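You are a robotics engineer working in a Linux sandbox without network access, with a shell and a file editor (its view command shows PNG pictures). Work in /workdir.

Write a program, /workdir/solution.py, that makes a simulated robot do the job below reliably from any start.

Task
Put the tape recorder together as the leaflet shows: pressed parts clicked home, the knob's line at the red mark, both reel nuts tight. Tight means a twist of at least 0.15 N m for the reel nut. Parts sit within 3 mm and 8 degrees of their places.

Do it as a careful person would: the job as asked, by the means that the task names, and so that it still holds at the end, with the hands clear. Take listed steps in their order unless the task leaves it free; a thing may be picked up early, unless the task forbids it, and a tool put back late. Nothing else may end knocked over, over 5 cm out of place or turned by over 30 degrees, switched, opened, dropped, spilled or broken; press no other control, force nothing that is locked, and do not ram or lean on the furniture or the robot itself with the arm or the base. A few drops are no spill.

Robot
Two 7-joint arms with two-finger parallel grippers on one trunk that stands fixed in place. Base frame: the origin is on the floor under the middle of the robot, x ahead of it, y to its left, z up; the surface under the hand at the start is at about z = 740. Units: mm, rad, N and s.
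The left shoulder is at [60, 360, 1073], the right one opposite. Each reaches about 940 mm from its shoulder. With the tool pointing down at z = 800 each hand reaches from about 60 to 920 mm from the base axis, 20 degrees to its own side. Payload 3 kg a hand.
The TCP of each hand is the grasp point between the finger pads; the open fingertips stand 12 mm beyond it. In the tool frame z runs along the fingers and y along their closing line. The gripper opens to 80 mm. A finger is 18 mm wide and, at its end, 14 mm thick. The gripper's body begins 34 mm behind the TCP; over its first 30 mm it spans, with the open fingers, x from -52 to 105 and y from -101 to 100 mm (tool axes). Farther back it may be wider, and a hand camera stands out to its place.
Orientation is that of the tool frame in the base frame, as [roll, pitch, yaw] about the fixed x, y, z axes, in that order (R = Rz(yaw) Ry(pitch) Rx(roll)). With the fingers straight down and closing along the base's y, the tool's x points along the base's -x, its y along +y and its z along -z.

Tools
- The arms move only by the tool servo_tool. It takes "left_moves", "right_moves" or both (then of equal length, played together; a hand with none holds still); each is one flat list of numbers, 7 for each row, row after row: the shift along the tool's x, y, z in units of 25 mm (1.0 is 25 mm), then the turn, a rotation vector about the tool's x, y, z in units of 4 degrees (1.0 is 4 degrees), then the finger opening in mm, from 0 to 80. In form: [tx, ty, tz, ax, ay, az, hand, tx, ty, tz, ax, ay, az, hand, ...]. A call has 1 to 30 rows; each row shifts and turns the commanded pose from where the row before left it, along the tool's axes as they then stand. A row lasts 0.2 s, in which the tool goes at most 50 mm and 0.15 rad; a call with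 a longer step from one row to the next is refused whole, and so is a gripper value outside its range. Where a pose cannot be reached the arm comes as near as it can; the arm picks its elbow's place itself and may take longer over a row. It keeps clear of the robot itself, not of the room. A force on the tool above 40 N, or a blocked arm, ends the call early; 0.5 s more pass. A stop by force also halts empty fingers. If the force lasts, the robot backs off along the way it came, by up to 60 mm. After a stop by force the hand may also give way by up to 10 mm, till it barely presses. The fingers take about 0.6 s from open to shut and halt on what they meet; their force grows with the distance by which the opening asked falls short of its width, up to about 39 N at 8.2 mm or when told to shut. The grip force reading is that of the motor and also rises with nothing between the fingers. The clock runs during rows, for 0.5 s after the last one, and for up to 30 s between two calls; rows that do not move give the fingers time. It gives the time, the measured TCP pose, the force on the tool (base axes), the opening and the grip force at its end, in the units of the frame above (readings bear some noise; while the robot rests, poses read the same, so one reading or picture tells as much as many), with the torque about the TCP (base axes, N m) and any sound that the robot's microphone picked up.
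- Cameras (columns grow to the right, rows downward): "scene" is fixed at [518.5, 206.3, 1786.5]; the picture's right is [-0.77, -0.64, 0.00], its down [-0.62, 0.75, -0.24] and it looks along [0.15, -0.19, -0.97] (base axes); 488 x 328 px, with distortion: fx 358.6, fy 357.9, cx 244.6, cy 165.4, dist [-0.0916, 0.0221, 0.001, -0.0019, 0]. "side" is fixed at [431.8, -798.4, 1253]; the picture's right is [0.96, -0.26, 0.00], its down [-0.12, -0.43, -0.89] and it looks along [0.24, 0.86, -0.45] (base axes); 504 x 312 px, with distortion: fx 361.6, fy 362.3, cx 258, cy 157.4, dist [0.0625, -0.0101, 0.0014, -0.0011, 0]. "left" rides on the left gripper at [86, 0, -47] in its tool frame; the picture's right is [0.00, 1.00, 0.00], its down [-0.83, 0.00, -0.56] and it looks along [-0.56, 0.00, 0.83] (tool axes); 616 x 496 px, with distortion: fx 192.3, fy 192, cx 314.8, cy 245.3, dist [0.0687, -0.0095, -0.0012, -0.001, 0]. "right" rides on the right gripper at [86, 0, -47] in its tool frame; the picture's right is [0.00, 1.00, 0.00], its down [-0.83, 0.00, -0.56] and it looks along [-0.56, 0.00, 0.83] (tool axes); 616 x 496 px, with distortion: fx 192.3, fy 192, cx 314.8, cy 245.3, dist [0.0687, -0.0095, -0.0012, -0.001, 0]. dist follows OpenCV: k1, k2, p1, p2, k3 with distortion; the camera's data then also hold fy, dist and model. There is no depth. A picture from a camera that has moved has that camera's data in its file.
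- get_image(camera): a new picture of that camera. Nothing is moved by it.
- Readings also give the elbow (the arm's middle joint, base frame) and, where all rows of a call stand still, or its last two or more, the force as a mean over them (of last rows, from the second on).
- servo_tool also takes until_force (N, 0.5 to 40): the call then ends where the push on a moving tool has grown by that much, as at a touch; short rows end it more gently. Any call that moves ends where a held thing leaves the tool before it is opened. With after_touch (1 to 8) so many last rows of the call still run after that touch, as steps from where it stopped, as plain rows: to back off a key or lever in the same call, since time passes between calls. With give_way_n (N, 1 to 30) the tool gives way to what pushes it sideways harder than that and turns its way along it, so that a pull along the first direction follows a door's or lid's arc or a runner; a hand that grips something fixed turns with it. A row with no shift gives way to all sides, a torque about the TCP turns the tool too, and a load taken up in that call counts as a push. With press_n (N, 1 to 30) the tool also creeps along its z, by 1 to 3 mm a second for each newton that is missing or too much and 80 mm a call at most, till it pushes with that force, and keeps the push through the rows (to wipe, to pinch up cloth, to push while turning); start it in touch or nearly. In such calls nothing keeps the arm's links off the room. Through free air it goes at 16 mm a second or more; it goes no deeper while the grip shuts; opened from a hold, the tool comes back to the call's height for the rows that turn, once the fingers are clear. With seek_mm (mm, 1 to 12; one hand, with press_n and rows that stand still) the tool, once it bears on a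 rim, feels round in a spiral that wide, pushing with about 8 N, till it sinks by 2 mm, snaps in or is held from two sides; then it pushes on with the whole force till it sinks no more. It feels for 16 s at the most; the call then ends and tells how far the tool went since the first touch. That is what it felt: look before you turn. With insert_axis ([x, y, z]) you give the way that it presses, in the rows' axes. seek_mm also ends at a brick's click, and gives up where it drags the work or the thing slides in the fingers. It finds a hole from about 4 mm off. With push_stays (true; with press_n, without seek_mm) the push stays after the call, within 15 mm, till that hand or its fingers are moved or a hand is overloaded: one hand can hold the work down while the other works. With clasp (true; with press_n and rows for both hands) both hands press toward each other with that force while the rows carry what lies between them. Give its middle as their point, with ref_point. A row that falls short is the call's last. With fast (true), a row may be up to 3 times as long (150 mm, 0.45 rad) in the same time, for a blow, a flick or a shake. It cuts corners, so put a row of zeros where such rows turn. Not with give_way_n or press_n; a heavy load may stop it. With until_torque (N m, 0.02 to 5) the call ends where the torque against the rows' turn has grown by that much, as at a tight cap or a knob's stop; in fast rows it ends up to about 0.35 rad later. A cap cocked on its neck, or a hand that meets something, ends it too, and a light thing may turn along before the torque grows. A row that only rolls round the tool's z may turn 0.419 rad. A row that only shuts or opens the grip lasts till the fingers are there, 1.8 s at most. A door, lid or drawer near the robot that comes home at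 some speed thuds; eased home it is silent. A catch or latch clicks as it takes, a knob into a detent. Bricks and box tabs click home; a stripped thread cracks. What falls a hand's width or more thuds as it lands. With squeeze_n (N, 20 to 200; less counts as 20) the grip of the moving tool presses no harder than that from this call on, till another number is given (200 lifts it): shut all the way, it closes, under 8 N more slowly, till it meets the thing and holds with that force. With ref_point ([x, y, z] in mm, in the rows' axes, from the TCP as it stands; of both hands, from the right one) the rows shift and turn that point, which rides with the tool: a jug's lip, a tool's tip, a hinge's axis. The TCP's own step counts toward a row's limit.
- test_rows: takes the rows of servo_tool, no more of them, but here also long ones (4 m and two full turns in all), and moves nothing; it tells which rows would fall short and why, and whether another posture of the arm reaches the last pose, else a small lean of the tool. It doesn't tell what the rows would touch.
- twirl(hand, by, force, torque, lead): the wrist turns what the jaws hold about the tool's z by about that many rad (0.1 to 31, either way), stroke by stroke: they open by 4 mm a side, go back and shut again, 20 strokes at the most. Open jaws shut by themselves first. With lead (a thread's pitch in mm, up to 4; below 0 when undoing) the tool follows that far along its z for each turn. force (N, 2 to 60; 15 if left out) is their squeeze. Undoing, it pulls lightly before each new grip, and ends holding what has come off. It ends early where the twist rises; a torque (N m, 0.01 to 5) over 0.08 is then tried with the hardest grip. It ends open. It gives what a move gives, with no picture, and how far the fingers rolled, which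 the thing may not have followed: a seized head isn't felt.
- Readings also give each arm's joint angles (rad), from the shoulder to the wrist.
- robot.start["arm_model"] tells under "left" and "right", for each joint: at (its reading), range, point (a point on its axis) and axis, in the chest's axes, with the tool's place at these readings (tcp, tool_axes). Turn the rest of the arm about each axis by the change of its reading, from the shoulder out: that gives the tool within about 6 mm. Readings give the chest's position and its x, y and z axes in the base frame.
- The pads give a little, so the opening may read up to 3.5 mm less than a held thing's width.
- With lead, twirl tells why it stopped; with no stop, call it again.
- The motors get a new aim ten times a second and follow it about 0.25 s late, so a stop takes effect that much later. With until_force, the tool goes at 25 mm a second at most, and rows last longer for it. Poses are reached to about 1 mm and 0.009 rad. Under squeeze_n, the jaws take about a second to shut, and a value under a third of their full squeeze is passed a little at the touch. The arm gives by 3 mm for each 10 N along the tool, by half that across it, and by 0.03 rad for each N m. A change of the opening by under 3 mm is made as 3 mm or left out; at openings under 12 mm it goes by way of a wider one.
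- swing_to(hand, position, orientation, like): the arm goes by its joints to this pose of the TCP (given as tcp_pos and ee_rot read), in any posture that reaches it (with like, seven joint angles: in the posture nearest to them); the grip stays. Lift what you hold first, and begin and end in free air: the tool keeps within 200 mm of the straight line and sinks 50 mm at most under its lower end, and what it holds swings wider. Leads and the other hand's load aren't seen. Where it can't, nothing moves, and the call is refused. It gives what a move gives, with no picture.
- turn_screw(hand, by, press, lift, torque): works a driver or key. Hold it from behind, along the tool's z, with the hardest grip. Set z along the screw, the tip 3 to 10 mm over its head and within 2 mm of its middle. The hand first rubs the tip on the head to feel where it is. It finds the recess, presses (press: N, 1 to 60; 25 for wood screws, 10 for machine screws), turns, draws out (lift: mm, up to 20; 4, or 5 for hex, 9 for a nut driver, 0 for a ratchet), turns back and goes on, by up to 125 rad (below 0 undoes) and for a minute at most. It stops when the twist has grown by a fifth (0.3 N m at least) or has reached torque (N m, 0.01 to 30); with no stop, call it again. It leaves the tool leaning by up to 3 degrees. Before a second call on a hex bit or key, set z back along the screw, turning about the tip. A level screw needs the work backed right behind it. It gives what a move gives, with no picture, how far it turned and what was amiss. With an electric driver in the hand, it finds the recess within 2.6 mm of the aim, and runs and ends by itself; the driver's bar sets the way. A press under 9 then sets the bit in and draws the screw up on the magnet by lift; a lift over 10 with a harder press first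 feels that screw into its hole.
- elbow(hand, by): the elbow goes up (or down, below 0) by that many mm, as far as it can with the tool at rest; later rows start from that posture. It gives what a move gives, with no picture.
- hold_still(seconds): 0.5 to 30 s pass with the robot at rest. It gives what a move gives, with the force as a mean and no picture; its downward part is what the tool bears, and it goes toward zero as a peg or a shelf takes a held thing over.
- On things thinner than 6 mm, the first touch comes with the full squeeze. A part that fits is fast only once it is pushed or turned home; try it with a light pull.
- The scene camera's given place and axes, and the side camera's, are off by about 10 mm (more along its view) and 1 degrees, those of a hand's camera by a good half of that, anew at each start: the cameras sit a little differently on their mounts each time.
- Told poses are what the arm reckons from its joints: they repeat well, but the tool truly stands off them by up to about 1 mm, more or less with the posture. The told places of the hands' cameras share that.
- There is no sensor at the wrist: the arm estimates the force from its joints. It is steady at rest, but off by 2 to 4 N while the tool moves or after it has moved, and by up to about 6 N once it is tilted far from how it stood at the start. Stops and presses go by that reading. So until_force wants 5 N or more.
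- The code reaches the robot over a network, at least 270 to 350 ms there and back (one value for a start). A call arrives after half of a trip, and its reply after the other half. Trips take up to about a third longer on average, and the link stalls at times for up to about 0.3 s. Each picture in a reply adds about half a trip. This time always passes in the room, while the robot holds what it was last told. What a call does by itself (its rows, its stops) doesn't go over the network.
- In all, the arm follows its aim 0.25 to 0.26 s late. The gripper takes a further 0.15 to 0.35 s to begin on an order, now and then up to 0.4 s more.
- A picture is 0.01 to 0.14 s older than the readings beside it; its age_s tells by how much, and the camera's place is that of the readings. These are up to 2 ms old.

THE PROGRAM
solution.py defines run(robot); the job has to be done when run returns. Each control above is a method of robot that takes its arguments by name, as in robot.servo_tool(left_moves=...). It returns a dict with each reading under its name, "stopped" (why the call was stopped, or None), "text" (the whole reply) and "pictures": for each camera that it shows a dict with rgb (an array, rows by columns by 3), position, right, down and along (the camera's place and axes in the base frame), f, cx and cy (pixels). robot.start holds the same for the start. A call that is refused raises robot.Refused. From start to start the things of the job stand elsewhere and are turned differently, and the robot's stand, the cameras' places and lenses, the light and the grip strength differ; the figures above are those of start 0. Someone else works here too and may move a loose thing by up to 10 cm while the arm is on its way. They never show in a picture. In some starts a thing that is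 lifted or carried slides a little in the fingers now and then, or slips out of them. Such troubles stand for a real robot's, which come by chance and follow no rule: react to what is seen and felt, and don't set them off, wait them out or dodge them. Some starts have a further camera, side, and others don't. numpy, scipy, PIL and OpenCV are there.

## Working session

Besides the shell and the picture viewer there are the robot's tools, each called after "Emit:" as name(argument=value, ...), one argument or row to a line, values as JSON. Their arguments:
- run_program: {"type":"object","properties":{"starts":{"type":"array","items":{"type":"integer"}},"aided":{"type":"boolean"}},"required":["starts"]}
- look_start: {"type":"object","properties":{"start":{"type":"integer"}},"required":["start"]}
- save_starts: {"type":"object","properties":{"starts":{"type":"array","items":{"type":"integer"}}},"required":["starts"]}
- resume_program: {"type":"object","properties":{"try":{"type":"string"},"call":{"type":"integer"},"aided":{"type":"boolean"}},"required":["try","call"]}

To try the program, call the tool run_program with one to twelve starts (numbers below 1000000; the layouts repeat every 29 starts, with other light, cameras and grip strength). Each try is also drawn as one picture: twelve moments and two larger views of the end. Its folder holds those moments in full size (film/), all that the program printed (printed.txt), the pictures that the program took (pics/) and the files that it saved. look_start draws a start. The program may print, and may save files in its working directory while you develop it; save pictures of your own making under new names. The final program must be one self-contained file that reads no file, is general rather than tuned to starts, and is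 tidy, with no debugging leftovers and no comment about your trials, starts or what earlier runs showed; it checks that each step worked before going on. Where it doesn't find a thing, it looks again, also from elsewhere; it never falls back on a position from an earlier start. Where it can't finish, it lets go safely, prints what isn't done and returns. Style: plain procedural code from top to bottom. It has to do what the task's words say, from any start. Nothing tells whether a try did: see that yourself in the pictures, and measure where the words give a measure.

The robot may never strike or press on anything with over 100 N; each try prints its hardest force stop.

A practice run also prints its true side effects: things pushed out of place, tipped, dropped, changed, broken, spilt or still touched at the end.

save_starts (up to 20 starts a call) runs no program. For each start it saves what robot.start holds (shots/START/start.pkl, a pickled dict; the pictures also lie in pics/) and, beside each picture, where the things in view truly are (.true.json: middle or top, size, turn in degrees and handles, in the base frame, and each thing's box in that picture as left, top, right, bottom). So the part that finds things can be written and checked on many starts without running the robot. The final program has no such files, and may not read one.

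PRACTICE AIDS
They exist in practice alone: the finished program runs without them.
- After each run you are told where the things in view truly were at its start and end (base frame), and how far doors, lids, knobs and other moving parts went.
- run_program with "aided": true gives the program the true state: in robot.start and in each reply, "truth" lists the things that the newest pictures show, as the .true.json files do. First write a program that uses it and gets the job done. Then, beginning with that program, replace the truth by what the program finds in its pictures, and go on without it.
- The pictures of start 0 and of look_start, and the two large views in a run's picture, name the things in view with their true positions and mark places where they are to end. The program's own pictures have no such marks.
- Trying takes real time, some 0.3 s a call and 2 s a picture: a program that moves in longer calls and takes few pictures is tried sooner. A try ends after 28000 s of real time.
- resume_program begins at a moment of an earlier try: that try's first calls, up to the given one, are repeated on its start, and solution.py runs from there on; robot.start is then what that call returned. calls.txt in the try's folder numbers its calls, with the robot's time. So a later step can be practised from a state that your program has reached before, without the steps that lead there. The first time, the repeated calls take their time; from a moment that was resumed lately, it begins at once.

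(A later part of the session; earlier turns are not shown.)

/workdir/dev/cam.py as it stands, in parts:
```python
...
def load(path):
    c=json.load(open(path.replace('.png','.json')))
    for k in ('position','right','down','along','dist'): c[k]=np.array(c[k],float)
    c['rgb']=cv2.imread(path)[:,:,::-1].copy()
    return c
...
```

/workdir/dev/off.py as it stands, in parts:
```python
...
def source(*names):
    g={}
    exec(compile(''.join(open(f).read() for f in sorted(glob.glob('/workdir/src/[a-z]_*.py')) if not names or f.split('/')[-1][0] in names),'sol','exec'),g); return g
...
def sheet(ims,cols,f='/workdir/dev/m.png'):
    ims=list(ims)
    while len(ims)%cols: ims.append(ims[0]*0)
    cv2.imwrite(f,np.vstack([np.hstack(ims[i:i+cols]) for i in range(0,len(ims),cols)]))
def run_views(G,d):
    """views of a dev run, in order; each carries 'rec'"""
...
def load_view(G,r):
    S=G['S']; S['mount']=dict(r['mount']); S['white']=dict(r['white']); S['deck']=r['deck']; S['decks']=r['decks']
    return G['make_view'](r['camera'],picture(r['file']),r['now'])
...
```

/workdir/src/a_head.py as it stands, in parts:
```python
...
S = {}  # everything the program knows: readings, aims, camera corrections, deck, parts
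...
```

View /workdir/dev/m.png

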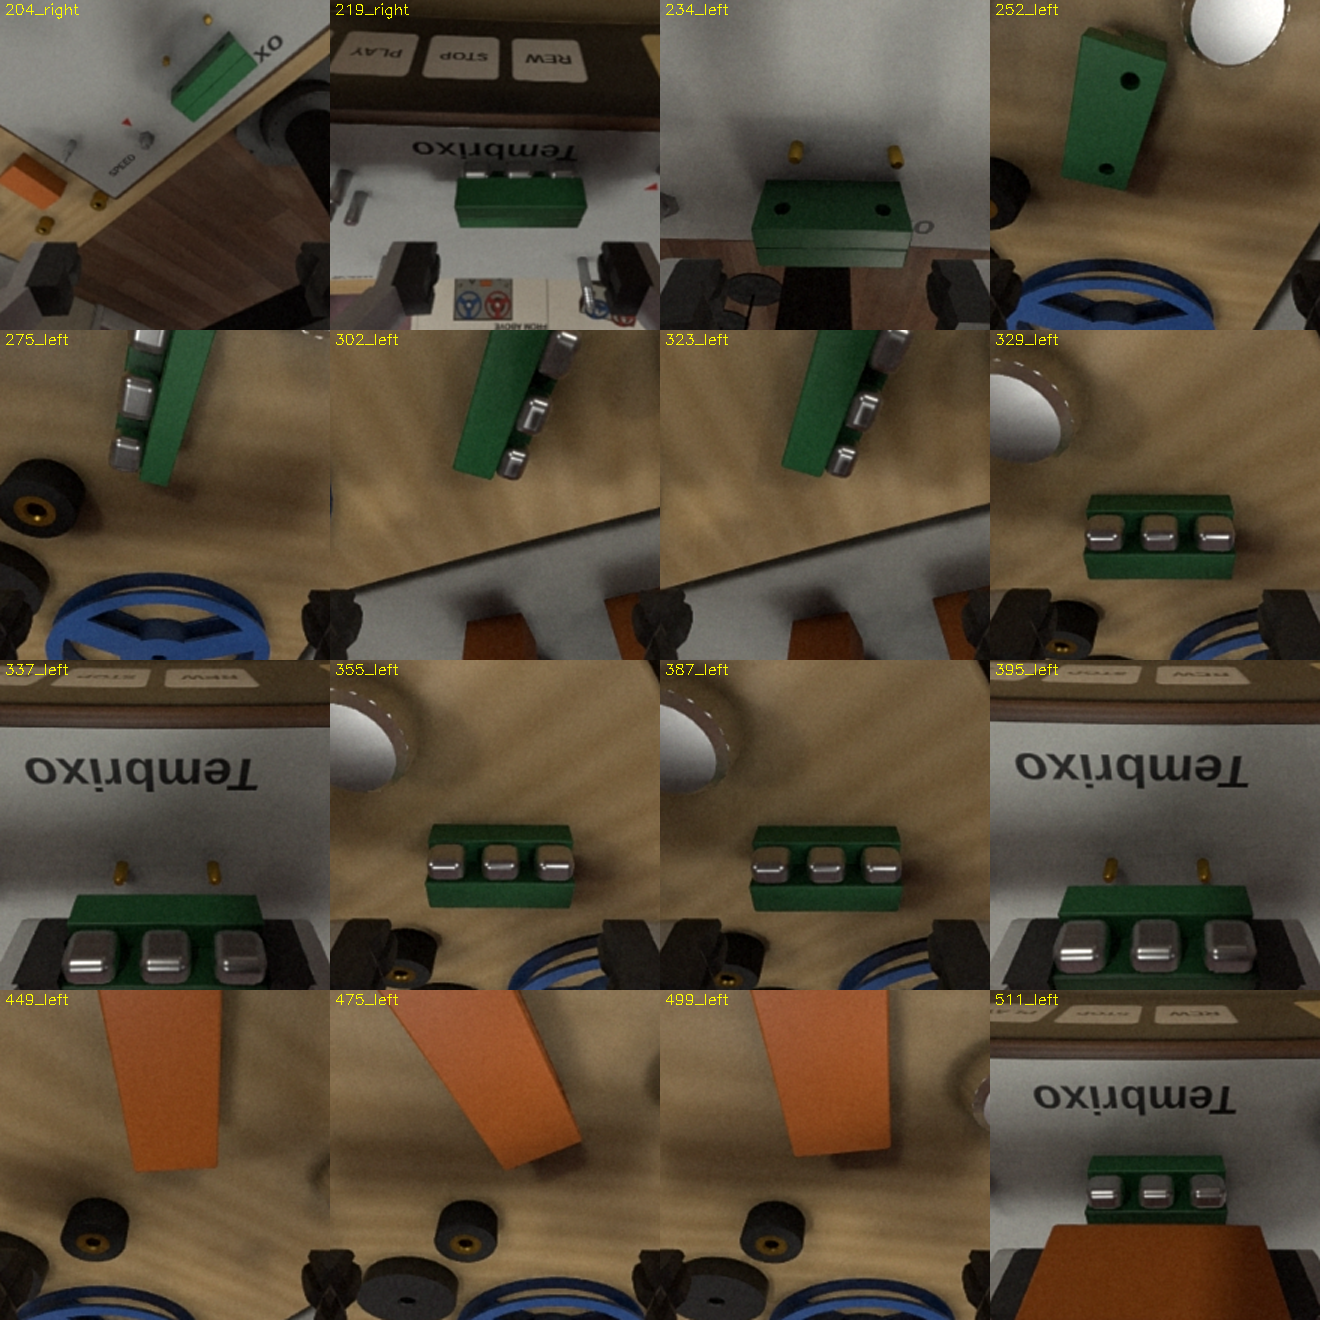

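```bash
cd /workdir && cp solution.py dev/solution_028.py && cp -r src dev/src_028 && cat dev/off.py && cat dev/crop.py && cat dev/cover.py && ls dev
```

```text
import sys,glob,json,pickle,time,re
sys.path.insert(0,'/workdir/dev')
def source(*names):
    g={}
    exec(compile(''.join(open(f).read() for f in sorted(glob.glob('/workdir/src/[a-z]_*.py')) if not names or f.split('/')[-1][0] in names),'sol','exec'),g); return g
import numpy as np, cv2
from scipy.spatial.transform import Rotation
np.set_printoptions(precision=2,suppress=True,linewidth=200)
def picture(f):
    c=json.load(open(f[:-4]+'.json')); c['rgb']=cv2.imread(f)[:,:,::-1].copy(); return c
def truth(n):
    th={}
    for f in glob.glob(f'/workdir/shots/{n%29}/pics/*.true.json'):
        for t in json.load(open(f))['things']: th[(t['name'],tuple(t['centre']))]=t
    return list(th.values())
def survey_set(G,d):
    S=G['S']; log=pickle.load(open(d+'/log.pkl','rb')); S['mount']={h:np.zeros(6) for h in G['HANDS']}; S['shift']={}
    V={}; st=pickle.load(open(f"/workdir/shots/{d.split('start')[-1]}/start.pkl",'rb'))
    for h in G['HANDS']:
        V[h]=[G['make_view'](h,picture(f),r) for f,r in zip(sorted(glob.glob(d+f'/pics/*_{h}.png')),[st]+[e['r1'] for e in log])]
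    return V,truth(int(d.split('start')[-1]))
def calibrated(G,d):
    V,T=survey_set(G,d); mount,ds=pickle.load(open('/workdir/dev/cal017.pkl','rb'))[d]; G['S']['mount']=mount
    G['S']['cast']={h:np.zeros(3) for h in V}
    return V,T,ds
def calibrated(G,d):
    V,T=survey_set(G,d); mount,ds=pickle.load(open('/workdir/dev/cal017.pkl','rb'))[d]; S=G['S']; S['mount']=mount; S['white']={}
    for h in V: G['balance_white'](h,V[h],ds[h])
    S['deck']=G['face_deck'](V['left']+V['right'],(ds['left']+ds['right'])/2)
    return V,T,ds
def overlay(G,v,kind,pose,floor,half=40,z=4,reach=3,points=None):
    c=G['project'](v,np.r_[pose[:2],floor+8]); x0,y0=(c-half).astype(int)
    im=np.clip(v['rgb'][:,:,::-1]/150,0,1.7)**0.7*170; im=cv2.warpAffine(im.astype(np.uint8),np.float32([[z,0,-x0*z],[0,z,-y0*z]]),(int(2*half*z),int(2*half*z)),flags=cv2.INTER_CUBIC)
    e=G['outline_edges'](v,G['hull_points'](kind,0) if points is None else points,pose,floor,G['KINDS'][kind][1],reach)
    if e:
        for p,q,s in zip(G['project'](v,G['placed'](e[0],pose,floor)),e[1],e[3]):
            cv2.circle(im,tuple(((p-[x0,y0])*z).round().astype(int)),1,(0,0,255),-1); cv2.circle(im,tuple(((q-[x0,y0])*z).round().astype(int)),1,(255,255,0) if s>.5 else (255,0,0),-1)
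    return im
def sheet(ims,cols,f='/workdir/dev/m.png'):
    ims=list(ims)
    while len(ims)%cols: ims.append(ims[0]*0)
    cv2.imwrite(f,np.vstack([np.hstack(ims[i:i+cols]) for i in range(0,len(ims),cols)]))
def run_views(G,d):
    """views of a dev run, in order; each carries 'rec'"""
    recs=[]
    with open(d+'/views.pkl','rb') as f:
        while True:
            try: recs.append(pickle.load(f))
            except EOFError: break
    files=sorted([f for f in glob.glob(d+'/pics/*.png') if re.search(r'/(\d+)_(left|right)\.png$',f)],key=lambda f:int(f.split('/')[-1].split('_')[0]))
    files=files[len(files)-len(recs):]
    for r,f in zip(recs,files):
        assert r['camera'] in f.split('/')[-1],(f,r['camera']); r['file']=f
    return recs
def load_view(G,r):
    S=G['S']; S['mount']=dict(r['mount']); S['white']=dict(r['white']); S['deck']=r['deck']; S['decks']=r['decks']
    return G['make_view'](r['camera'],picture(r['file']),r['now'])
def true_pose(G,t):
    k=t['name']; c=np.array(t['centre'][:2],float)+(4.5*G['heading'](t['yaw']+90) if k=='head block' else 0)
    return np.r_[c,t['yaw']+(90 if k in ('speed knob',*G['REELS']) else 0)]
from off import *
G=source(*'abc'); S=G['S']
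def crop(r,xyz,half=50,z=4,label=''):
    v=load_view(G,r); c=G['project'](v,np.array(xyz,float)); x0,y0=(c-half).astype(int)
    im=np.clip(v['rgb'][:,:,::-1]/150,0,1.7)**0.7*170; im=cv2.warpAffine(im.astype(np.uint8),np.float32([[z,0,-x0*z],[0,z,-y0*z]]),(int(2*half*z),int(2*half*z)),flags=cv2.INTER_CUBIC)
    cv2.putText(im,'%s %.0f'%(label,r['t']),(5,15),0,0.5,(0,255,255)); return im
if __name__=='__main__':
    ims=[]
    for a in sys.argv[1:]:
        run,t0,t1,x,y,*z=a.split(','); R=run_views(G,'/workdir/runs/'+run)
        ims+=[crop(r,(float(x),float(y),float(z[0]) if z else 750),60,3,run[-3:]) for r in R if float(t0)<=r['t']<=float(t1)]
    sheet(ims[:20],5)
"""planner coverage for dropped parts: cover.py N [seed] [near]"""
from off import *
import copy, multiprocessing as mp, os
cv2.setNumThreads(1)
N=int(sys.argv[1]); seed=int(sys.argv[2]) if len(sys.argv)>2 else 0; NEAR=float(sys.argv[3]) if len(sys.argv)>3 else 999
G=source(*'abcdef'); S=G['S']; G['note']=lambda *a:None
states=[f for f in sorted(glob.glob('/workdir/runs/02[45]_*/state2.pkl'))]
KIND=['head block']*5+['reel platter']*3+['head cover']*2+['speed knob','pinch roller','guide roller','roller cap','reel nut','full reel','empty reel']
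def scenario(i):
    rng=np.random.default_rng([seed,i]); f=states[rng.integers(len(states))]; S.clear(); S.update(pickle.load(open(f,'rb'))); kind=KIND[rng.integers(len(KIND))]
    sites=[s for s in S['sites'] if s['kind']==kind]; site=sites[rng.integers(len(sites))]
    for s in S['sites']:
        if s is site: break
        s['part'].update(pose=np.r_[G['from_deck'](S['deck'],s['uv']),S['deck'][2]+s['turn']],floor=s['seat']); s['done']=True
    part=site['part']; a=part['pose'][:2].copy(); b=G['from_deck'](S['deck'],site['uv']); L=G['KINDS'][kind]
    for _ in range(3000):
        lean=0 if kind in G['REELS']+('reel platter',) else rng.choice([0,90,-90,180] if kind in G['HOLLOW'] else [0,90])
        part.update(pose=np.r_[a+rng.uniform()*(b-a)+rng.normal(0,25,2),rng.uniform(0,360)],lean=int(lean),fell=True); P=G['part_points'](part)[:,:2]
        gap=G['deck_gap'](S['deck'],P).min()
        if gap<1 or gap>NEAR or P[:,0].min()<S['edge']: continue
        O=np.concatenate([G['part_points'](p) for p in S['parts'] if p is not part and p['floor']==740]+[S['room']])[:,:2]
        if G['cKDTree'](O).query(P)[0].min()>5: return f,part,site,gap
    return f,None,None,None
def job(i):
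    f,part,site,gap=scenario(i)
    if part is None: return None
    t0=time.process_time(); desc=(i,f[14:-11],part['kind'],part['pose'].round(),part['lean'],round(gap)); steps=[]
    for _ in range(12):
        if not part['lean'] and G['plan_mount'](part,site): return True,desc,steps,round(time.process_time()-t0)
        try: p,hold=G['plan_move'](part,[S['deck']])
        except RuntimeError: break
        steps.append((p['kind'] if p is not part else '',hold['pitch'],hold['end_pitch'],round(hold['room'])))
        p.update(pose=np.r_[hold['end'],hold['end_yaw']-hold['turn']])
        if hold['pitch']!=hold['end_pitch']: p['lean']=90 if p['lean']==180 else 0
    return False,desc,steps,round(time.process_time()-t0)
if __name__=='__main__':
    with mp.Pool(2) as P: R=[r for r in P.map(job,range(N),1) if r]
    for r in R:
        if not r[0] or r[3]>25: print(r)
    print(sum(r[0] for r in R),'of',len(R),'mean steps',np.mean([len(r[2]) for r in R]),'max t',max(r[3] for r in R))
base.py
build.sh
cal009.npz
cal017.pkl
calib0.py
cam.py
cand0.pkl
cand6.pkl
cover.py
crop.py
crops.py
dry.py
exam.pkl
feat.py
final.sh
lg.sh
m.png
m0.png
m2.png
m6.png
mont.py
o1.txt
o2.txt
off.py
q.py
r1.py
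r2.py
r3.py
solution_028.py
src_028
src_bak1
st1.py
st2.py
st3.py
t0.py
t1.py
tipped.pkl
tmp
trace.py
truthtab.py
v1.py
v10.py
v11.py
v12.py
v13.py
v14.py
v15.py
v16.py
v17.py
v18.py
v2.py
v2s.py
v3.py
v4.py
v5.py
v6.py
v7.py
v8.py
v9.py
whole.py
x_drop.py
x_exp.py
x_nut.py
```

```bash
cd /workdir && cat dev/lg.sh; echo ---68; grep -av '^   \.' runs/027_start68/log.txt | awk '$1>=1560 && $1<=1875' | cut -c1-260; echo ---95; grep -av '^   \.' runs/027_start95/log.txt | awk '$1>=850 && $1<=1190' | cut -c1-260
```

```text
#!/bin/sh
# usage: lg.sh run [from] [to] ; compact log
awk -v a=${2:-0} -v b=${3:-99999} '/^   \./{ if (/stopped|out of reach|heard/ && !/until_force|press_n/ && $2>=a && $2<=b) print; next} $1>=a && $1<=b' /workdir/runs/$1/log.txt | grep -v 'deck check\| real \| keep \| found \|underside\| aimed ' | sed 's/np.float[0-9]*//g; s/array//g; s/TRUTH err/E/; s/  */ /g' | cut -c1-${W:-150}
---68
1564 INJECTED reel nut [740.  169.3 872.5] uv [-90.  29.]
1564 LOST reel nut [740.  169.3 872.5] 0.0 None
1573 places reel nut [(np.float64(0.36), array([726., 194.,   0.]), 833.5), (np.float64(0.32), array([788., 204.,   0.]), 833.5), (np.float64(0.3), array([625.,  47.,   0.]), 812.0), (np.float64(0.28), array([786.,  98.,   0.]), 833.5)]
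1583 underside reel nut 180 [0.05 0.05]
1583 stances reel nut [(0.56, 0), (0.53, 180), (np.float32(0.03), 90)]
1583 examined reel nut 0.56 [724.47 191.59  -0.  ] 833.5 0 TRUTH err [-0.5 -0.4] 0.0 tilt 0 z 841.0
1594 stances reel nut [(0.41, 0), (0.11, 180), (0.16, 90)]
1594 examined reel nut 0.41 [789.52 202.04  -0.  ] 833.5 0 TRUTH err [64.5 10. ] 0.0 tilt 0 z 841.0
1604 stances reel nut [(0.26, 0), (0.01, 180), (0.28, 90)]
1604 examined reel nut 0.28 [638.93  37.15  81.5 ] 812.0 90 TRUTH err [ -86.1 -154.8] 0.0 tilt 0 z 841.0
1618 stances reel nut [(0.19, 0), (-0.03, 180), (0.34, 90)]
1618 examined reel nut 0.34 [794.17  91.58   0.29] 833.5 90 TRUTH err [  69.2 -100.4] 0.0 tilt 0 z 841.0
1641 places reel nut [(np.float64(0.36), array([726., 194.,   0.]), 833.5), (np.float64(0.26), array([788., 204.,   0.]), 833.5), (np.float64(0.23), array([786., 100.,   0.]), 833.5), (np.float64(0.21), array([629.,  49.,   0.]), 812.0)]
1660 underside reel nut 180 [0.05 0.04]
1660 stances reel nut [(0.55, 0), (0.54, 180), (np.float32(0.02), 90)]
1660 examined reel nut 0.55 [724.69 191.48  -0.  ] 833.5 0 TRUTH err [-0.3 -0.5] 0.0 tilt 0 z 841.0
1670 stances reel nut [(0.34, 0), (0.13, 180), (0.16, 90)]
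1670 examined reel nut 0.34 [776.63 192.89  -0.  ] 833.5 0 TRUTH err [51.6  0.9] 0.0 tilt 0 z 841.0
1683 stances reel nut [(0.2, 0), (0.01, 180), (np.float32(0.33), 90)]
1683 examined reel nut 0.33 [794.2   93.36   0.31] 833.5 90 TRUTH err [ 69.2 -98.6] 0.0 tilt 0 z 841.0
1694 stances reel nut [(0.25, 0), (0.03, 180), (np.float32(0.07), 90)]
1694 examined reel nut 0.25 [621.39  45.05  -0.  ] 812.0 0 TRUTH err [-103.6 -146.9] 0.0 tilt 0 z 841.0
1694 ORACLE BAD reel nut truth [725.0, 192.0, 841.0] -179.0 0 833.0 mine False [740.  169.3   0. ] 0 812.0
1704 underside reel nut 180 [0.05 0.03]
1704 stances reel nut [(0.6, 0), (0.54, 180), (np.float32(0.04), 90)]
1704 examined reel nut 0.6 [724.57 191.37  -0.  ] 833.0 0 TRUTH err [-0.4 -0.6] 0.0 tilt 0 z 841.0
1704 shift reel nut left [725. 191.  -0.] 0 [725.   284.63] yaw -100 -80 15 15 2
1708 confirm reel nut 0.48 [-1.3 -1. ] 0 TRUTH err [-1.8 -1.6] 0.0 tilt 0 z 841.0
1714 took reel nut miss [ 0.  -0.2  0.4] w 24.6
1721 put reel nut -0.7
1724 confirm reel nut 0.93 [0.1 1.8] 0 TRUTH err [-0.9  0.4] 0.0 tilt 0 z 748.0
1724 mount reel nut left [ 725.  286. -340.] yaw -90 -81 10
1729 confirm reel nut 0.81 [ 0.7 -0.6] 0 TRUTH err [-0.2 -0.2] 0.0 tilt 0 z 748.0
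1737 took reel nut miss [-0.2 -0.3 -0.5] w 24.4
1742 INJECTED reel nut [745.4 183.7 871.6] uv [-104.   34.]
1742 LOST reel nut [745.4 183.7 871.6] 0.0 None
1751 places reel nut [(np.float64(0.39), array([742., 204.,   0.]), 833.5), (np.float64(0.31), array([790., 204.,   0.]), 833.5), (np.float64(0.3), array([627.,  47.,   0.]), 812.0), (np.float64(0.27), array([782.,  96.,   0.]), 833.5)]
1761 stances reel nut [(0.28, 0), (0.19, 180), (0.18, 90)]
1761 examined reel nut 0.28 [748.21 204.31   0.  ] 833.5 0 TRUTH err [ 5.2 -3.7] 0.0 tilt 0 z 841.0
1772 stances reel nut [(0.33, 0), (0.09, 180), (0.17, 90)]
1772 examined reel nut 0.33 [789.42 195.97  -0.  ] 833.5 0 TRUTH err [ 46.4 -12. ] 0.0 tilt 0 z 841.0
1782 stances reel nut [(0.27, 0), (-0.02, 180), (np.float32(0.12), 90)]
1782 examined reel nut 0.27 [621.44  45.06  -0.  ] 812.0 0 TRUTH err [-121.6 -162.9] 0.0 tilt 0 z 841.0
1796 stances reel nut [(0.28, 0), (0.11, 180), (np.float32(0.2), 90)]
1796 examined reel nut 0.28 [779.   106.89   0.  ] 833.5 0 TRUTH err [  36.  -101.1] 0.0 tilt 0 z 841.0
1819 places reel nut [(np.float64(0.38), array([744., 204.,   0.]), 833.5), (np.float64(0.26), array([790., 204.,   0.]), 833.5), (np.float64(0.23), array([629.,  51.,   0.]), 812.0), (np.float64(0.2), array([788., 102.,   0.]), 833.5)]
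1837 stances reel nut [(0.26, 0), (0.04, 180), (0.23, 90)]
1837 examined reel nut 0.26 [744.57 202.91   0.  ] 833.5 0 TRUTH err [ 1.6 -5.1] 0.0 tilt 0 z 841.0
1847 stances reel nut [(0.42, 0), (0.15, 180), (0.16, 90)]
1847 examined reel nut 0.42 [802.39 200.27  -0.  ] 833.5 0 TRUTH err [59.4 -7.7] 0.0 tilt 0 z 841.0
1858 stances reel nut [(0.29, 0), (-0.01, 180), (np.float32(0.07), 90)]
1858 examined reel nut 0.29 [621.56  45.53  -0.  ] 812.0 0 TRUTH err [-121.4 -162.5] 0.0 tilt 0 z 841.0
1872 stances reel nut [(0.31, 0), (0.2, 180), (np.float32(0.22), 90)]
1872 examined reel nut 0.31 [784.25 113.48   0.  ] 833.5 0 TRUTH err [ 41.3 -94.5] 0.0 tilt 0 z 841.0
1872 ORACLE BAD reel nut truth [743.0, 208.0, 841.0] -153.0 0 833.0 mine False [745.4 183.7   0. ] 0 812.0
---95
854 INJECTED roller cap [637.8  35.2 863.6] uv [ 78. -71.]
854 LOST roller cap [637.8  35.2 863.6] 0.0 None
868 places roller cap [(np.float64(0.32), array([616.,  90.,   0.]), 812.0), (np.float64(0.27), array([642.,  62.,   0.]), 826.3), (np.float64(0.26), array([768.,  40.,   0.]), 812.0), (np.float64(0.25), array([628.,  46.,   0.]), 826.3)]
879 stances roller cap [(0.45, 0), (0.25, 180), (0.12, 90), (0.12, 90), (0.04, 90), (0.12, 90), (0.11, 90), (0.09, 90)]
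879 examined roller cap 0.45 [614.55  96.33  -0.  ] 812.0 0 TRUTH err [-17.5 104.3] 0.0 tilt 180 z 818.0
891 stances roller cap [(0.38, 0), (0.18, 180), (0.09, 90), (0.13, 90), (0.06, 90), (0.12, 90), (0.07, 90), (0.1, 90)]
891 examined roller cap 0.38 [643.99  64.37  -0.  ] 826.3 0 TRUTH err [12.  72.4] 0.0 tilt 180 z 818.0
906 stances roller cap [(0.41, 0), (0.21, 180), (0.07, 90), (0.06, 90), (0.07, 90), (0.08, 90), (0.08, 90), (0.06, 90)]
906 examined roller cap 0.41 [752.92  46.46   0.  ] 812.0 0 TRUTH err [120.9  54.5] 0.0 tilt 180 z 818.0
917 stances roller cap [(0.41, 0), (0.21, 180), (0.2, 90), (0.17, 90), (0.18, 90), (0.19, 90), (0.12, 90), (0.19, 90)]
917 examined roller cap 0.41 [621.81  55.3    0.  ] 826.3 0 TRUTH err [-10.2  63.3] 0.0 tilt 180 z 818.0
940 places roller cap [(np.float64(0.31), array([632.,  -8.,   0.]), 812.0), (np.float64(0.29), array([616.,  90.,   0.]), 812.0), (np.float64(0.28), array([644.,  48.,   0.]), 826.3), (np.float64(0.28), array([642.,  62.,   0.]), 826.3)]
956 underside roller cap 180 [0.77 0.99]
956 stances roller cap [(0.89, 0), (1.09, 180), (0.08, 90), (0.04, 90), (0.07, 90), (0.07, 90), (0.09, 90), (0.08, 90)]
956 examined roller cap 1.09 [632.14  -7.72  -0.  ] 812.0 180 TRUTH err [0.1 0.3] 0.0 tilt 180 z 818.0
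956 ORACLE good roller cap truth [632.0, -8.0, 818.0] 157.0 180 812.0 mine True [632.14  -7.72  -0.  ] 180 812.0
956 shift roller cap right [632.  -8.  -0.] 180 [ 605.   -150.73] yaw 40 200 18 -45 2
960 confirm roller cap 0.11 [ 0.6 -1. ] 0 TRUTH err [ 0.7 -0.8] 0.0 tilt 180 z 818.0
969 places roller cap [(np.float64(0.31), array([652.,  54.,   0.]), 812.0), (np.float64(0.27), array([700., -49.,   0.]), 740.0), (np.float64(0.27), array([692., -37.,   0.]), 740.0), (np.float64(0.23), array([804., 160.,   0.]), 812.0)]
983 stances roller cap [(0.28, 0), (0.08, 180), (0.13, 90), (0.11, 90), (0.09, 90), (0.09, 90), (0.11, 90), (0.08, 90)]
983 examined roller cap 0.28 [646.04  55.29  -0.  ] 812.0 0 TRUTH err [14.  63.3] 0.0 tilt 180 z 818.0
1001 stances roller cap [(0.32, 0), (0.12, 180), (0.06, 90), (0.05, 90), (0.05, 90), (0.06, 90), (0.04, 90), (0.06, 90)]
1001 examined roller cap 0.32 [698.48 -49.43   0.  ] 740.0 0 TRUTH err [ 66.5 -41.4] 0.0 tilt 180 z 818.0
1016 stances roller cap [(0.31, 0), (0.11, 180), (0.25, 90), (0.0, 90), (0.24, 90), (0.25, 90), (0.25, 90), (0.23, 90)]
1016 examined roller cap 0.31 [691.45 -38.56  -0.  ] 740.0 0 TRUTH err [ 59.4 -30.6] 0.0 tilt 180 z 818.0
1032 stances roller cap [(0.09, 0), (-0.11, 180), (0.1, 90), (0.14, 90), (0.1, 90), (0.12, 90), (0.08, 90), (0.14, 90)]
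1032 examined roller cap 0.14 [808.19 151.93 180.25] 812.0 90 TRUTH err [176.2 159.9] 0.0 tilt 180 z 818.0
1055 places roller cap [(np.float64(0.34), array([632.,  -8.,   0.]), 812.0), (np.float64(0.32), array([636.,  38.,   0.]), 812.0), (np.float64(0.23), array([760.,  48.,   0.]), 812.0), (np.float64(0.22), array([628.,  58.,   0.]), 826.3)]
1070 stances roller cap [(0.37, 0), (0.17, 180), (0.09, 90), (0.06, 90), (0.06, 90), (0.06, 90), (0.07, 90), (0.06, 90)]
1070 examined roller cap 0.37 [633.55  -7.32   0.  ] 812.0 0 TRUTH err [1.5 0.7] 0.0 tilt 180 z 818.0
1085 stances roller cap [(0.52, 0), (0.32, 180), (0.11, 90), (0.07, 90), (0.11, 90), (0.11, 90), (0.07, 90), (0.1, 90)]
1085 examined roller cap 0.52 [642.35  51.13   0.  ] 812.0 0 TRUTH err [10.4 59.1] 0.0 tilt 180 z 818.0
1100 stances roller cap [(0.35, 0), (0.15, 180), (0.06, 90), (0.05, 90), (0.05, 90), (0.08, 90), (0.06, 90), (0.04, 90)]
1100 examined roller cap 0.35 [753.78  44.44   0.  ] 812.0 0 TRUTH err [121.8  52.4] 0.0 tilt 180 z 818.0
1111 stances roller cap [(0.36, 0), (0.16, 180), (0.19, 90), (0.16, 90), (0.18, 90), (0.17, 90), (0.18, 90), (0.18, 90)]
1111 examined roller cap 0.36 [621.65  58.15   0.  ] 826.3 0 TRUTH err [-10.3  66.1] 0.0 tilt 180 z 818.0
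1111 ORACLE BAD roller cap truth [632.0, -8.0, 818.0] 157.0 180 812.0 mine False [632.14  -7.72  -0.  ] 180 812.0
1128 stances roller cap [(0.39, 0), (0.19, 180), (0.13, 90), (0.06, 90), (0.07, 90), (0.03, 90), (0.04, 90), (0.06, 90)]
1128 examined roller cap 0.39 [633.78  -7.34   0.  ] 812.0 0 TRUTH err [1.8 0.7] 0.0 tilt 180 z 818.0
1128 shift roller cap right [632.  -8.  -0.] 180 [ 605.   -150.73] yaw 40 200 18 -45 2
1132 confirm roller cap 0.12 [ 1.1 -0.6] 0 TRUTH err [ 1.2 -0.3] 0.0 tilt 180 z 818.0
1140 took roller cap miss [-0.7 -0.5 -0.2] w 12.6
1152 put roller cap -0.5
1164 places roller cap [(np.float64(0.98), array([ 602., -152.,    0.]), 740.0), (np.float64(0.39), array([ 710., -286.,    0.]), 740.0), (np.float64(0.29), array([ 670., -286.,    0.]), 740.0)]
1177 underside roller cap 180 [-0.1   0.01]
1177 stances roller cap [(0.62, 0), (0.42, 180), (0.46, 90), (0.5, 90), (0.44, 90), (0.75, 90), (0.76, 90), (0.41, 90)]
1177 examined roller cap 0.76 [ 602.89 -151.31  108.15] 740.0 90 TRUTH err [-1.1 -0.3] 0.0 tilt 86 z 747.0
1187 underside roller cap -90 [0.12]
1187 ORACLE good roller cap truth [604.0, -151.0, 747.0] -75.0 86 740.0 mine True [ 602.89 -151.31  108.15] 90 740.0
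1187 shift roller cap right [ 603. -151.  108.] 90 [ 605.   -150.73] yaw 198 200 18 -45 3
```

```bash
cd /workdir/dev && python crop.py 027_start95,945,961,632,-8,820 027_start95,1060,1071,632,-8,820 027_start68,1566,1584,725,192,845 027_start68,1745,1762,743,208,845 027_start107,1008,1016,680,43,820 027_start107,1941,1950,669,29,826 027_start95,1313,1322,654,-95,756
```

```text
(no output)
```

View /workdir/dev/m.png

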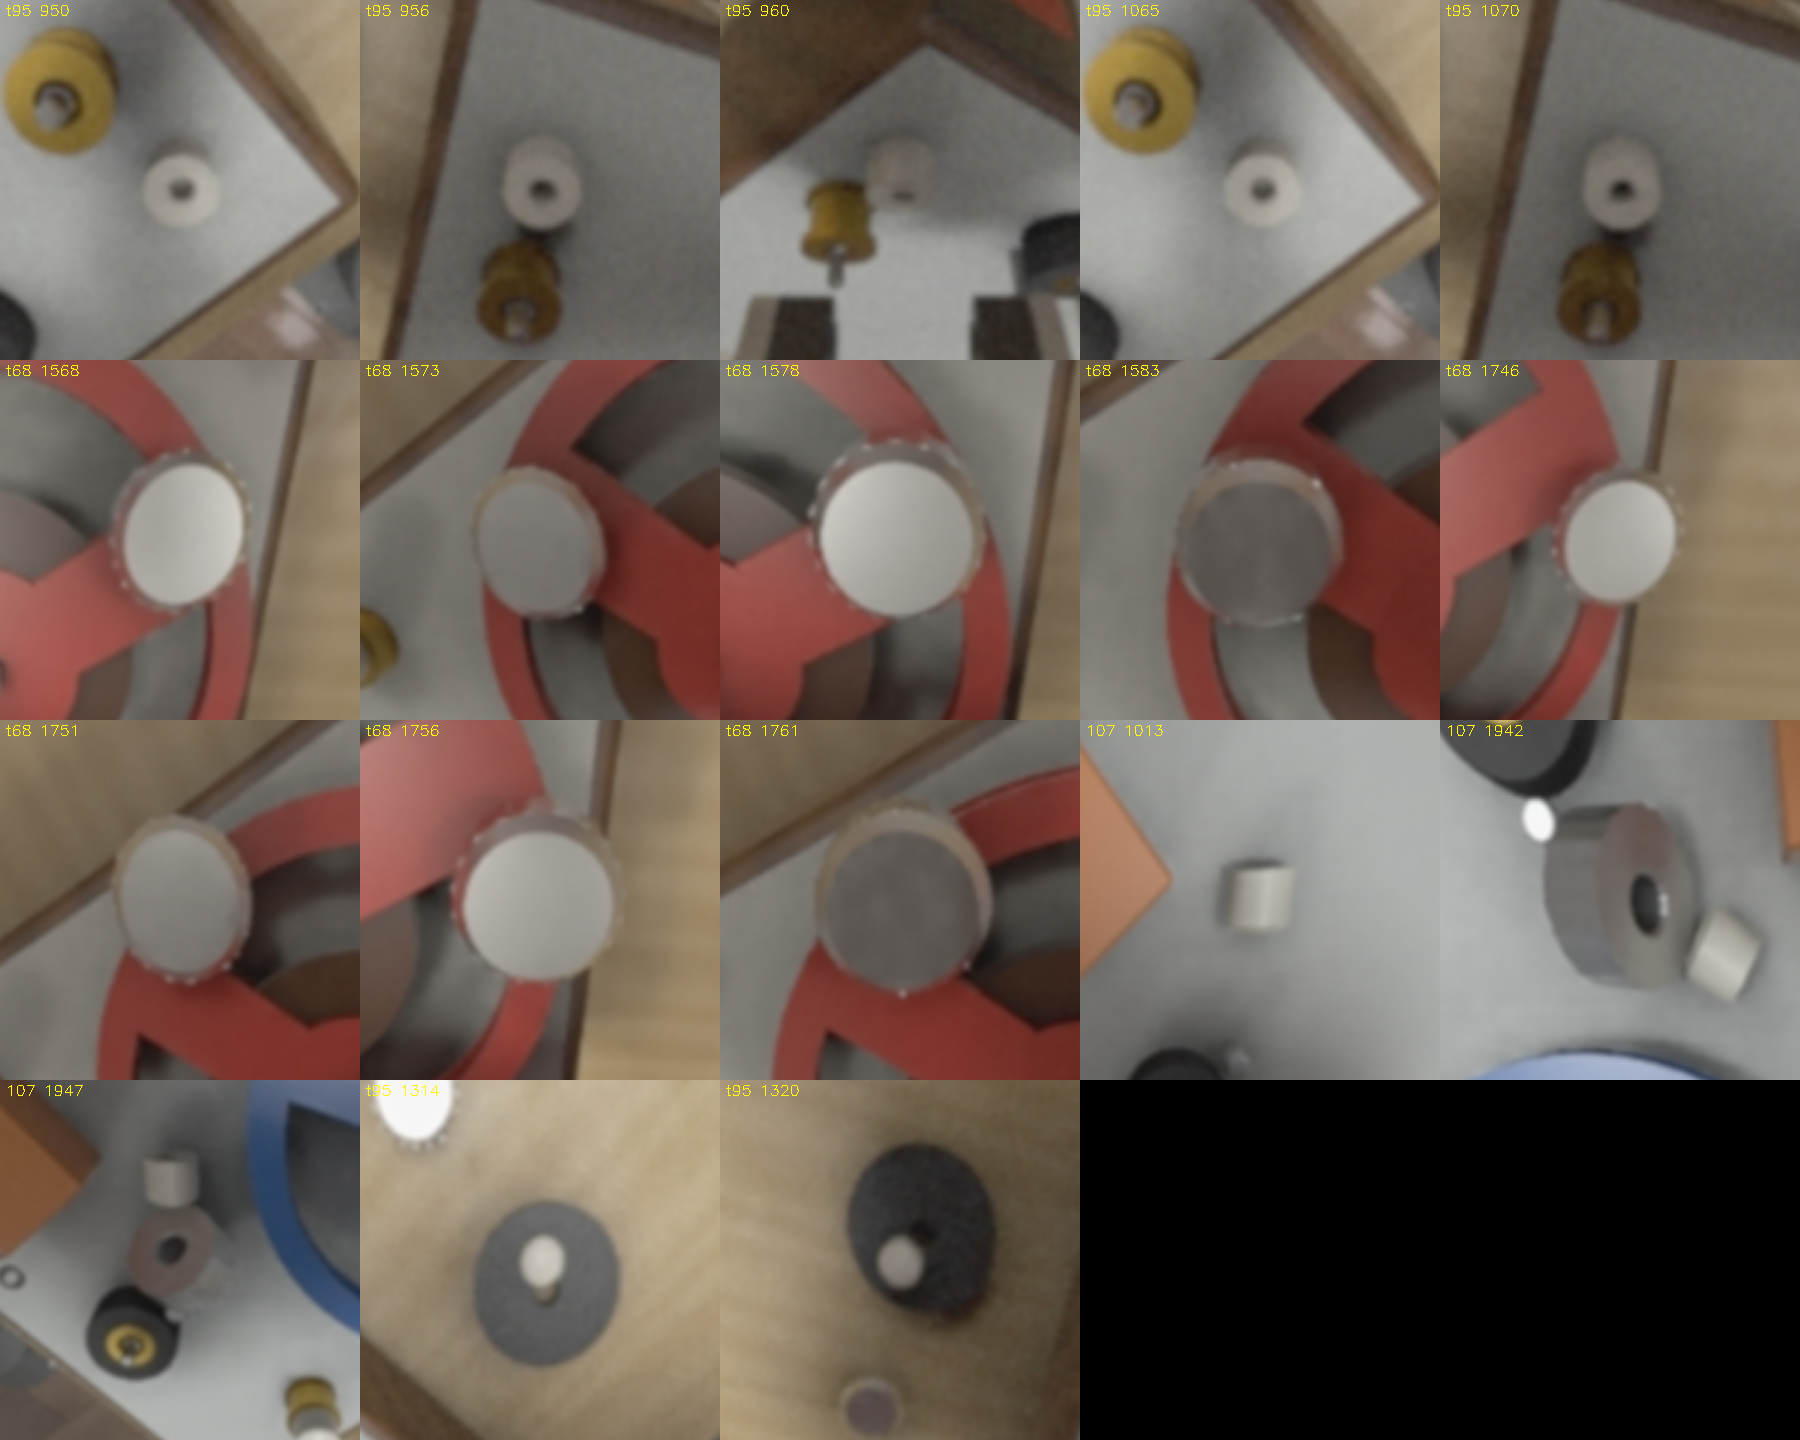

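```bash
cd /workdir/dev && cat > w1.py <<'EOF'
from off import *
import os
G=source(*'abc'); S=G['S']; cases={}
for d in sorted(glob.glob('/workdir/runs/02[3-7]_*')):
    if not os.path.exists(d+'/views.pkl'): continue
    try: R=run_views(G,d)
    except Exception as e: print(d,'skip'); continue
    for i,r in enumerate(R):
        if r.get('deck') is None: continue
        for t in r['truth'] or []:
            if t['name'] in ('roller cap','reel nut') and 810<t['centre'][2]<846:
                uv=G['to_deck'](r['deck'],t['centre'][:2])
                if np.min(np.linalg.norm(np.array(G['SPINDLES']+G['GUIDE_POSTS']+(G['PINCH_POST'],))-uv,axis=1))>6 and np.linalg.norm(np.array(r['now'][r['camera']+'_tcp_pos'])-t['centre'])>20:
                    cases.setdefault((d.split('/')[-1],t['name'],tuple(t['centre']),t['tilt']),[]).append((i,t))
for k,v in cases.items(): print(k,len(v),v[0][0],v[-1][0])
pickle.dump(cases,open('ondeck.pkl','wb'))
EOF
python w1.py
```

```text
('023_start8', 'reel nut', (737.0, -6.0, 841.0), 0) 27 193 219
('026_start54', 'roller cap', (665.0, -22.0, 818.0), 0) 31 150 180
('026_start63', 'roller cap', (642.0, -65.0, 818.0), 0) 29 176 204
('026_start66', 'reel nut', (741.0, 222.0, 841.0), 0) 39 203 241
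('026_start78', 'roller cap', (640.0, 44.0, 819.0), 90) 11 117 127
('026_start81', 'roller cap', (645.0, -22.0, 818.0), 0) 36 92 127
('026_start81', 'reel nut', (775.0, 203.0, 836.0), 30) 30 459 488
('027_start107', 'roller cap', (680.0, 43.0, 819.0), 86) 91 110 200
('027_start107', 'reel nut', (669.0, 29.0, 826.0), 124) 30 201 230
('027_start107', 'roller cap', (680.0, 46.0, 819.0), 86) 30 201 230
('027_start68', 'reel nut', (725.0, 192.0, 841.0), 0) 31 159 189
('027_start68', 'reel nut', (743.0, 208.0, 841.0), 0) 31 192 222
('027_start92', 'roller cap', (640.0, -45.0, 818.0), 0) 14 89 102
('027_start92', 'roller cap', (629.0, 64.0, 818.0), 0) 10 105 114
('027_start95', 'roller cap', (632.0, -8.0, 818.0), 180) 54 101 154
```

```bash
cd /workdir/dev && cat > w2.py <<'EOF'
from off import *
G=source(*'abc'); S=G['S']; cases=pickle.load(open('ondeck.pkl','rb')); rows=[]
for k,v in cases.items():
    if k[2]==(680.0,46.0,819.0): continue
    R=run_views(G,'/workdir/runs/'+k[0]); c=np.array(k[2]); ims=[];o=[]
    for i,t in v:
        w=load_view(G,R[i]); dist=np.linalg.norm(w['told']-c)
        if not G['in_sight'](w,c) or dist>220 or len(ims)>=5: continue
        top=c[2]+5.5; cells=G['grid'](c[:2]-40,c[:2]+40,0.4)
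        rgb=G['sample'](cv2.GaussianBlur(w['rgb'],(0,0),0.8),G['project'](w,G['at_height'](cells,top)))/S['white'][w['camera']]; L=np.log(rgb); warm=L[...,0]-L[...,2]
        r=np.linalg.norm(cells-c[:2],axis=-1)
        o.append('%.2f/%.2f±%.3f g%.2f/%.2f'%(np.median(warm[r<5]),np.median(warm[(r>15)&(r<20)]),np.median(np.abs(warm[(r>15)&(r<20)]-np.median(warm[(r>15)&(r<20)]))),np.median(L[...,1][r<5]),np.median(L[...,1][(r>15)&(r<20)])))
        a=np.clip((rgb[...,::-1]**0.7)*170,0,255).astype(np.uint8); b=cv2.cvtColor(np.clip(100+warm*700,0,255).astype(np.uint8),8)
        ims.append(np.hstack([a,b])[:200,:400])
    print(k[0],k[1],k[3],' | '.join(o))
    while len(ims)<5: ims.append(ims[0]*0)
    if k[1]=='roller cap': rows+=ims[:4]
sheet(rows,4)
EOF
python w2.py
```

```text
023_start8 reel nut 0 -0.00/-0.04±0.498 g-0.03/-1.11 | 0.16/-0.05±0.493 g-1.32/-1.29 | 0.07/-0.12±0.198 g-0.45/-0.65 | 0.05/-0.00±0.097 g-0.75/-1.13 | 0.02/-0.67±0.237 g-0.50/-1.29
026_start54 roller cap 0 0.09/0.00±0.009 g0.20/0.05 | 0.13/0.04±0.016 g-0.22/-0.48 | 0.07/0.01±0.018 g0.11/-0.22 | 0.08/-0.01±0.008 g0.24/-0.02 | 0.07/0.00±0.020 g0.37/0.10
026_start63 roller cap 0 0.09/0.05±0.064 g0.11/-0.10 | 0.09/0.29±0.285 g0.18/-0.09 | 0.09/0.05±0.050 g0.10/-0.67 | 0.13/0.10±0.097 g-0.47/-1.02 | 0.13/0.06±0.043 g-0.49/-0.90
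026_start66 reel nut 0 -0.02/0.84±0.214 g-0.11/-1.16 | 0.09/0.95±0.429 g-0.92/-1.79 | 0.10/0.46±0.192 g-0.48/-0.70 | 0.11/0.50±0.103 g-0.50/-0.48 | 0.12/0.54±0.159 g-0.55/-0.88
026_start78 roller cap 90 0.09/0.01±0.020 g0.19/-0.34 | 0.14/0.04±0.018 g-0.23/-0.74 | 0.15/0.05±0.036 g-0.27/-0.87 | 0.09/0.00±0.010 g0.23/-0.20 | 0.11/0.03±0.029 g0.08/-0.63
026_start81 roller cap 0 0.10/0.02±0.017 g0.03/-0.22 | 0.11/0.05±0.033 g-0.07/-0.35 | 0.08/0.49±0.404 g0.22/-0.22 | 0.09/0.46±0.383 g0.17/-0.39 | 0.08/0.02±0.034 g0.18/-0.23
026_start81 reel nut 30 0.16/0.44±0.361 g-0.84/-1.42 | 0.15/0.83±0.274 g-0.99/-1.75 | 0.01/0.53±0.093 g0.13/-0.45 | 0.10/0.61±0.499 g-0.47/-1.38 | 0.02/0.52±0.100 g-0.21/-0.73
027_start107 roller cap 86 0.16/0.04±0.011 g-0.49/-0.60 | 0.10/0.01±0.007 g-0.04/-0.17 | 0.14/0.02±0.019 g-0.43/-0.44 | 0.09/-0.00±0.002 g0.07/-0.09 | 0.15/0.05±0.012 g-0.61/-0.85
027_start107 reel nut 124 0.13/-0.01±0.009 g-0.78/-0.29 | 0.26/0.02±0.027 g-1.09/-0.97 | 0.06/0.00±0.012 g-0.82/-0.75 | 0.14/0.02±0.023 g-0.97/-0.95 | 0.11/0.09±0.023 g-0.90/-0.91
027_start68 reel nut 0 -0.02/0.35±0.332 g0.04/-1.00 | 0.01/0.40±0.376 g-0.53/-1.58 | -0.02/0.14±0.139 g-0.04/-1.00 | 0.06/0.65±0.624 g-0.94/-1.51 | -0.03/0.05±0.055 g0.54/-0.44
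027_start68 reel nut 0 -0.02/0.43±0.202 g-0.01/-0.69 | 0.00/0.42±0.224 g-0.41/-1.40 | -0.01/0.44±0.230 g-0.09/-0.74 | 0.06/0.56±0.535 g-0.94/-1.47 | 0.00/0.39±0.247 g-0.42/-0.76
027_start92 roller cap 0 0.10/0.01±0.009 g0.09/-0.03 | 0.13/0.04±0.014 g-0.11/-0.34 | 0.12/0.07±0.012 g-0.39/-0.66 | 0.16/0.06±0.026 g-0.47/-0.70 | 0.12/0.01±0.004 g-0.23/-0.38
027_start92 roller cap 0 0.12/0.04±0.031 g-0.01/-0.45 | 0.20/0.10±0.045 g-0.52/-0.81 | 0.16/0.08±0.070 g-0.14/-0.69 | 0.16/0.11±0.072 g-0.24/-0.58 | 0.24/0.23±0.207 g-0.70/-1.19
027_start95 roller cap 180 0.07/0.00±0.014 g0.22/-0.13 | 0.15/0.04±0.013 g-0.49/-0.59 | 0.10/0.40±0.263 g0.04/-0.09 | 0.12/0.32±0.208 g-0.02/0.02 | 0.09/-0.01±0.009 g0.17/-0.36
```

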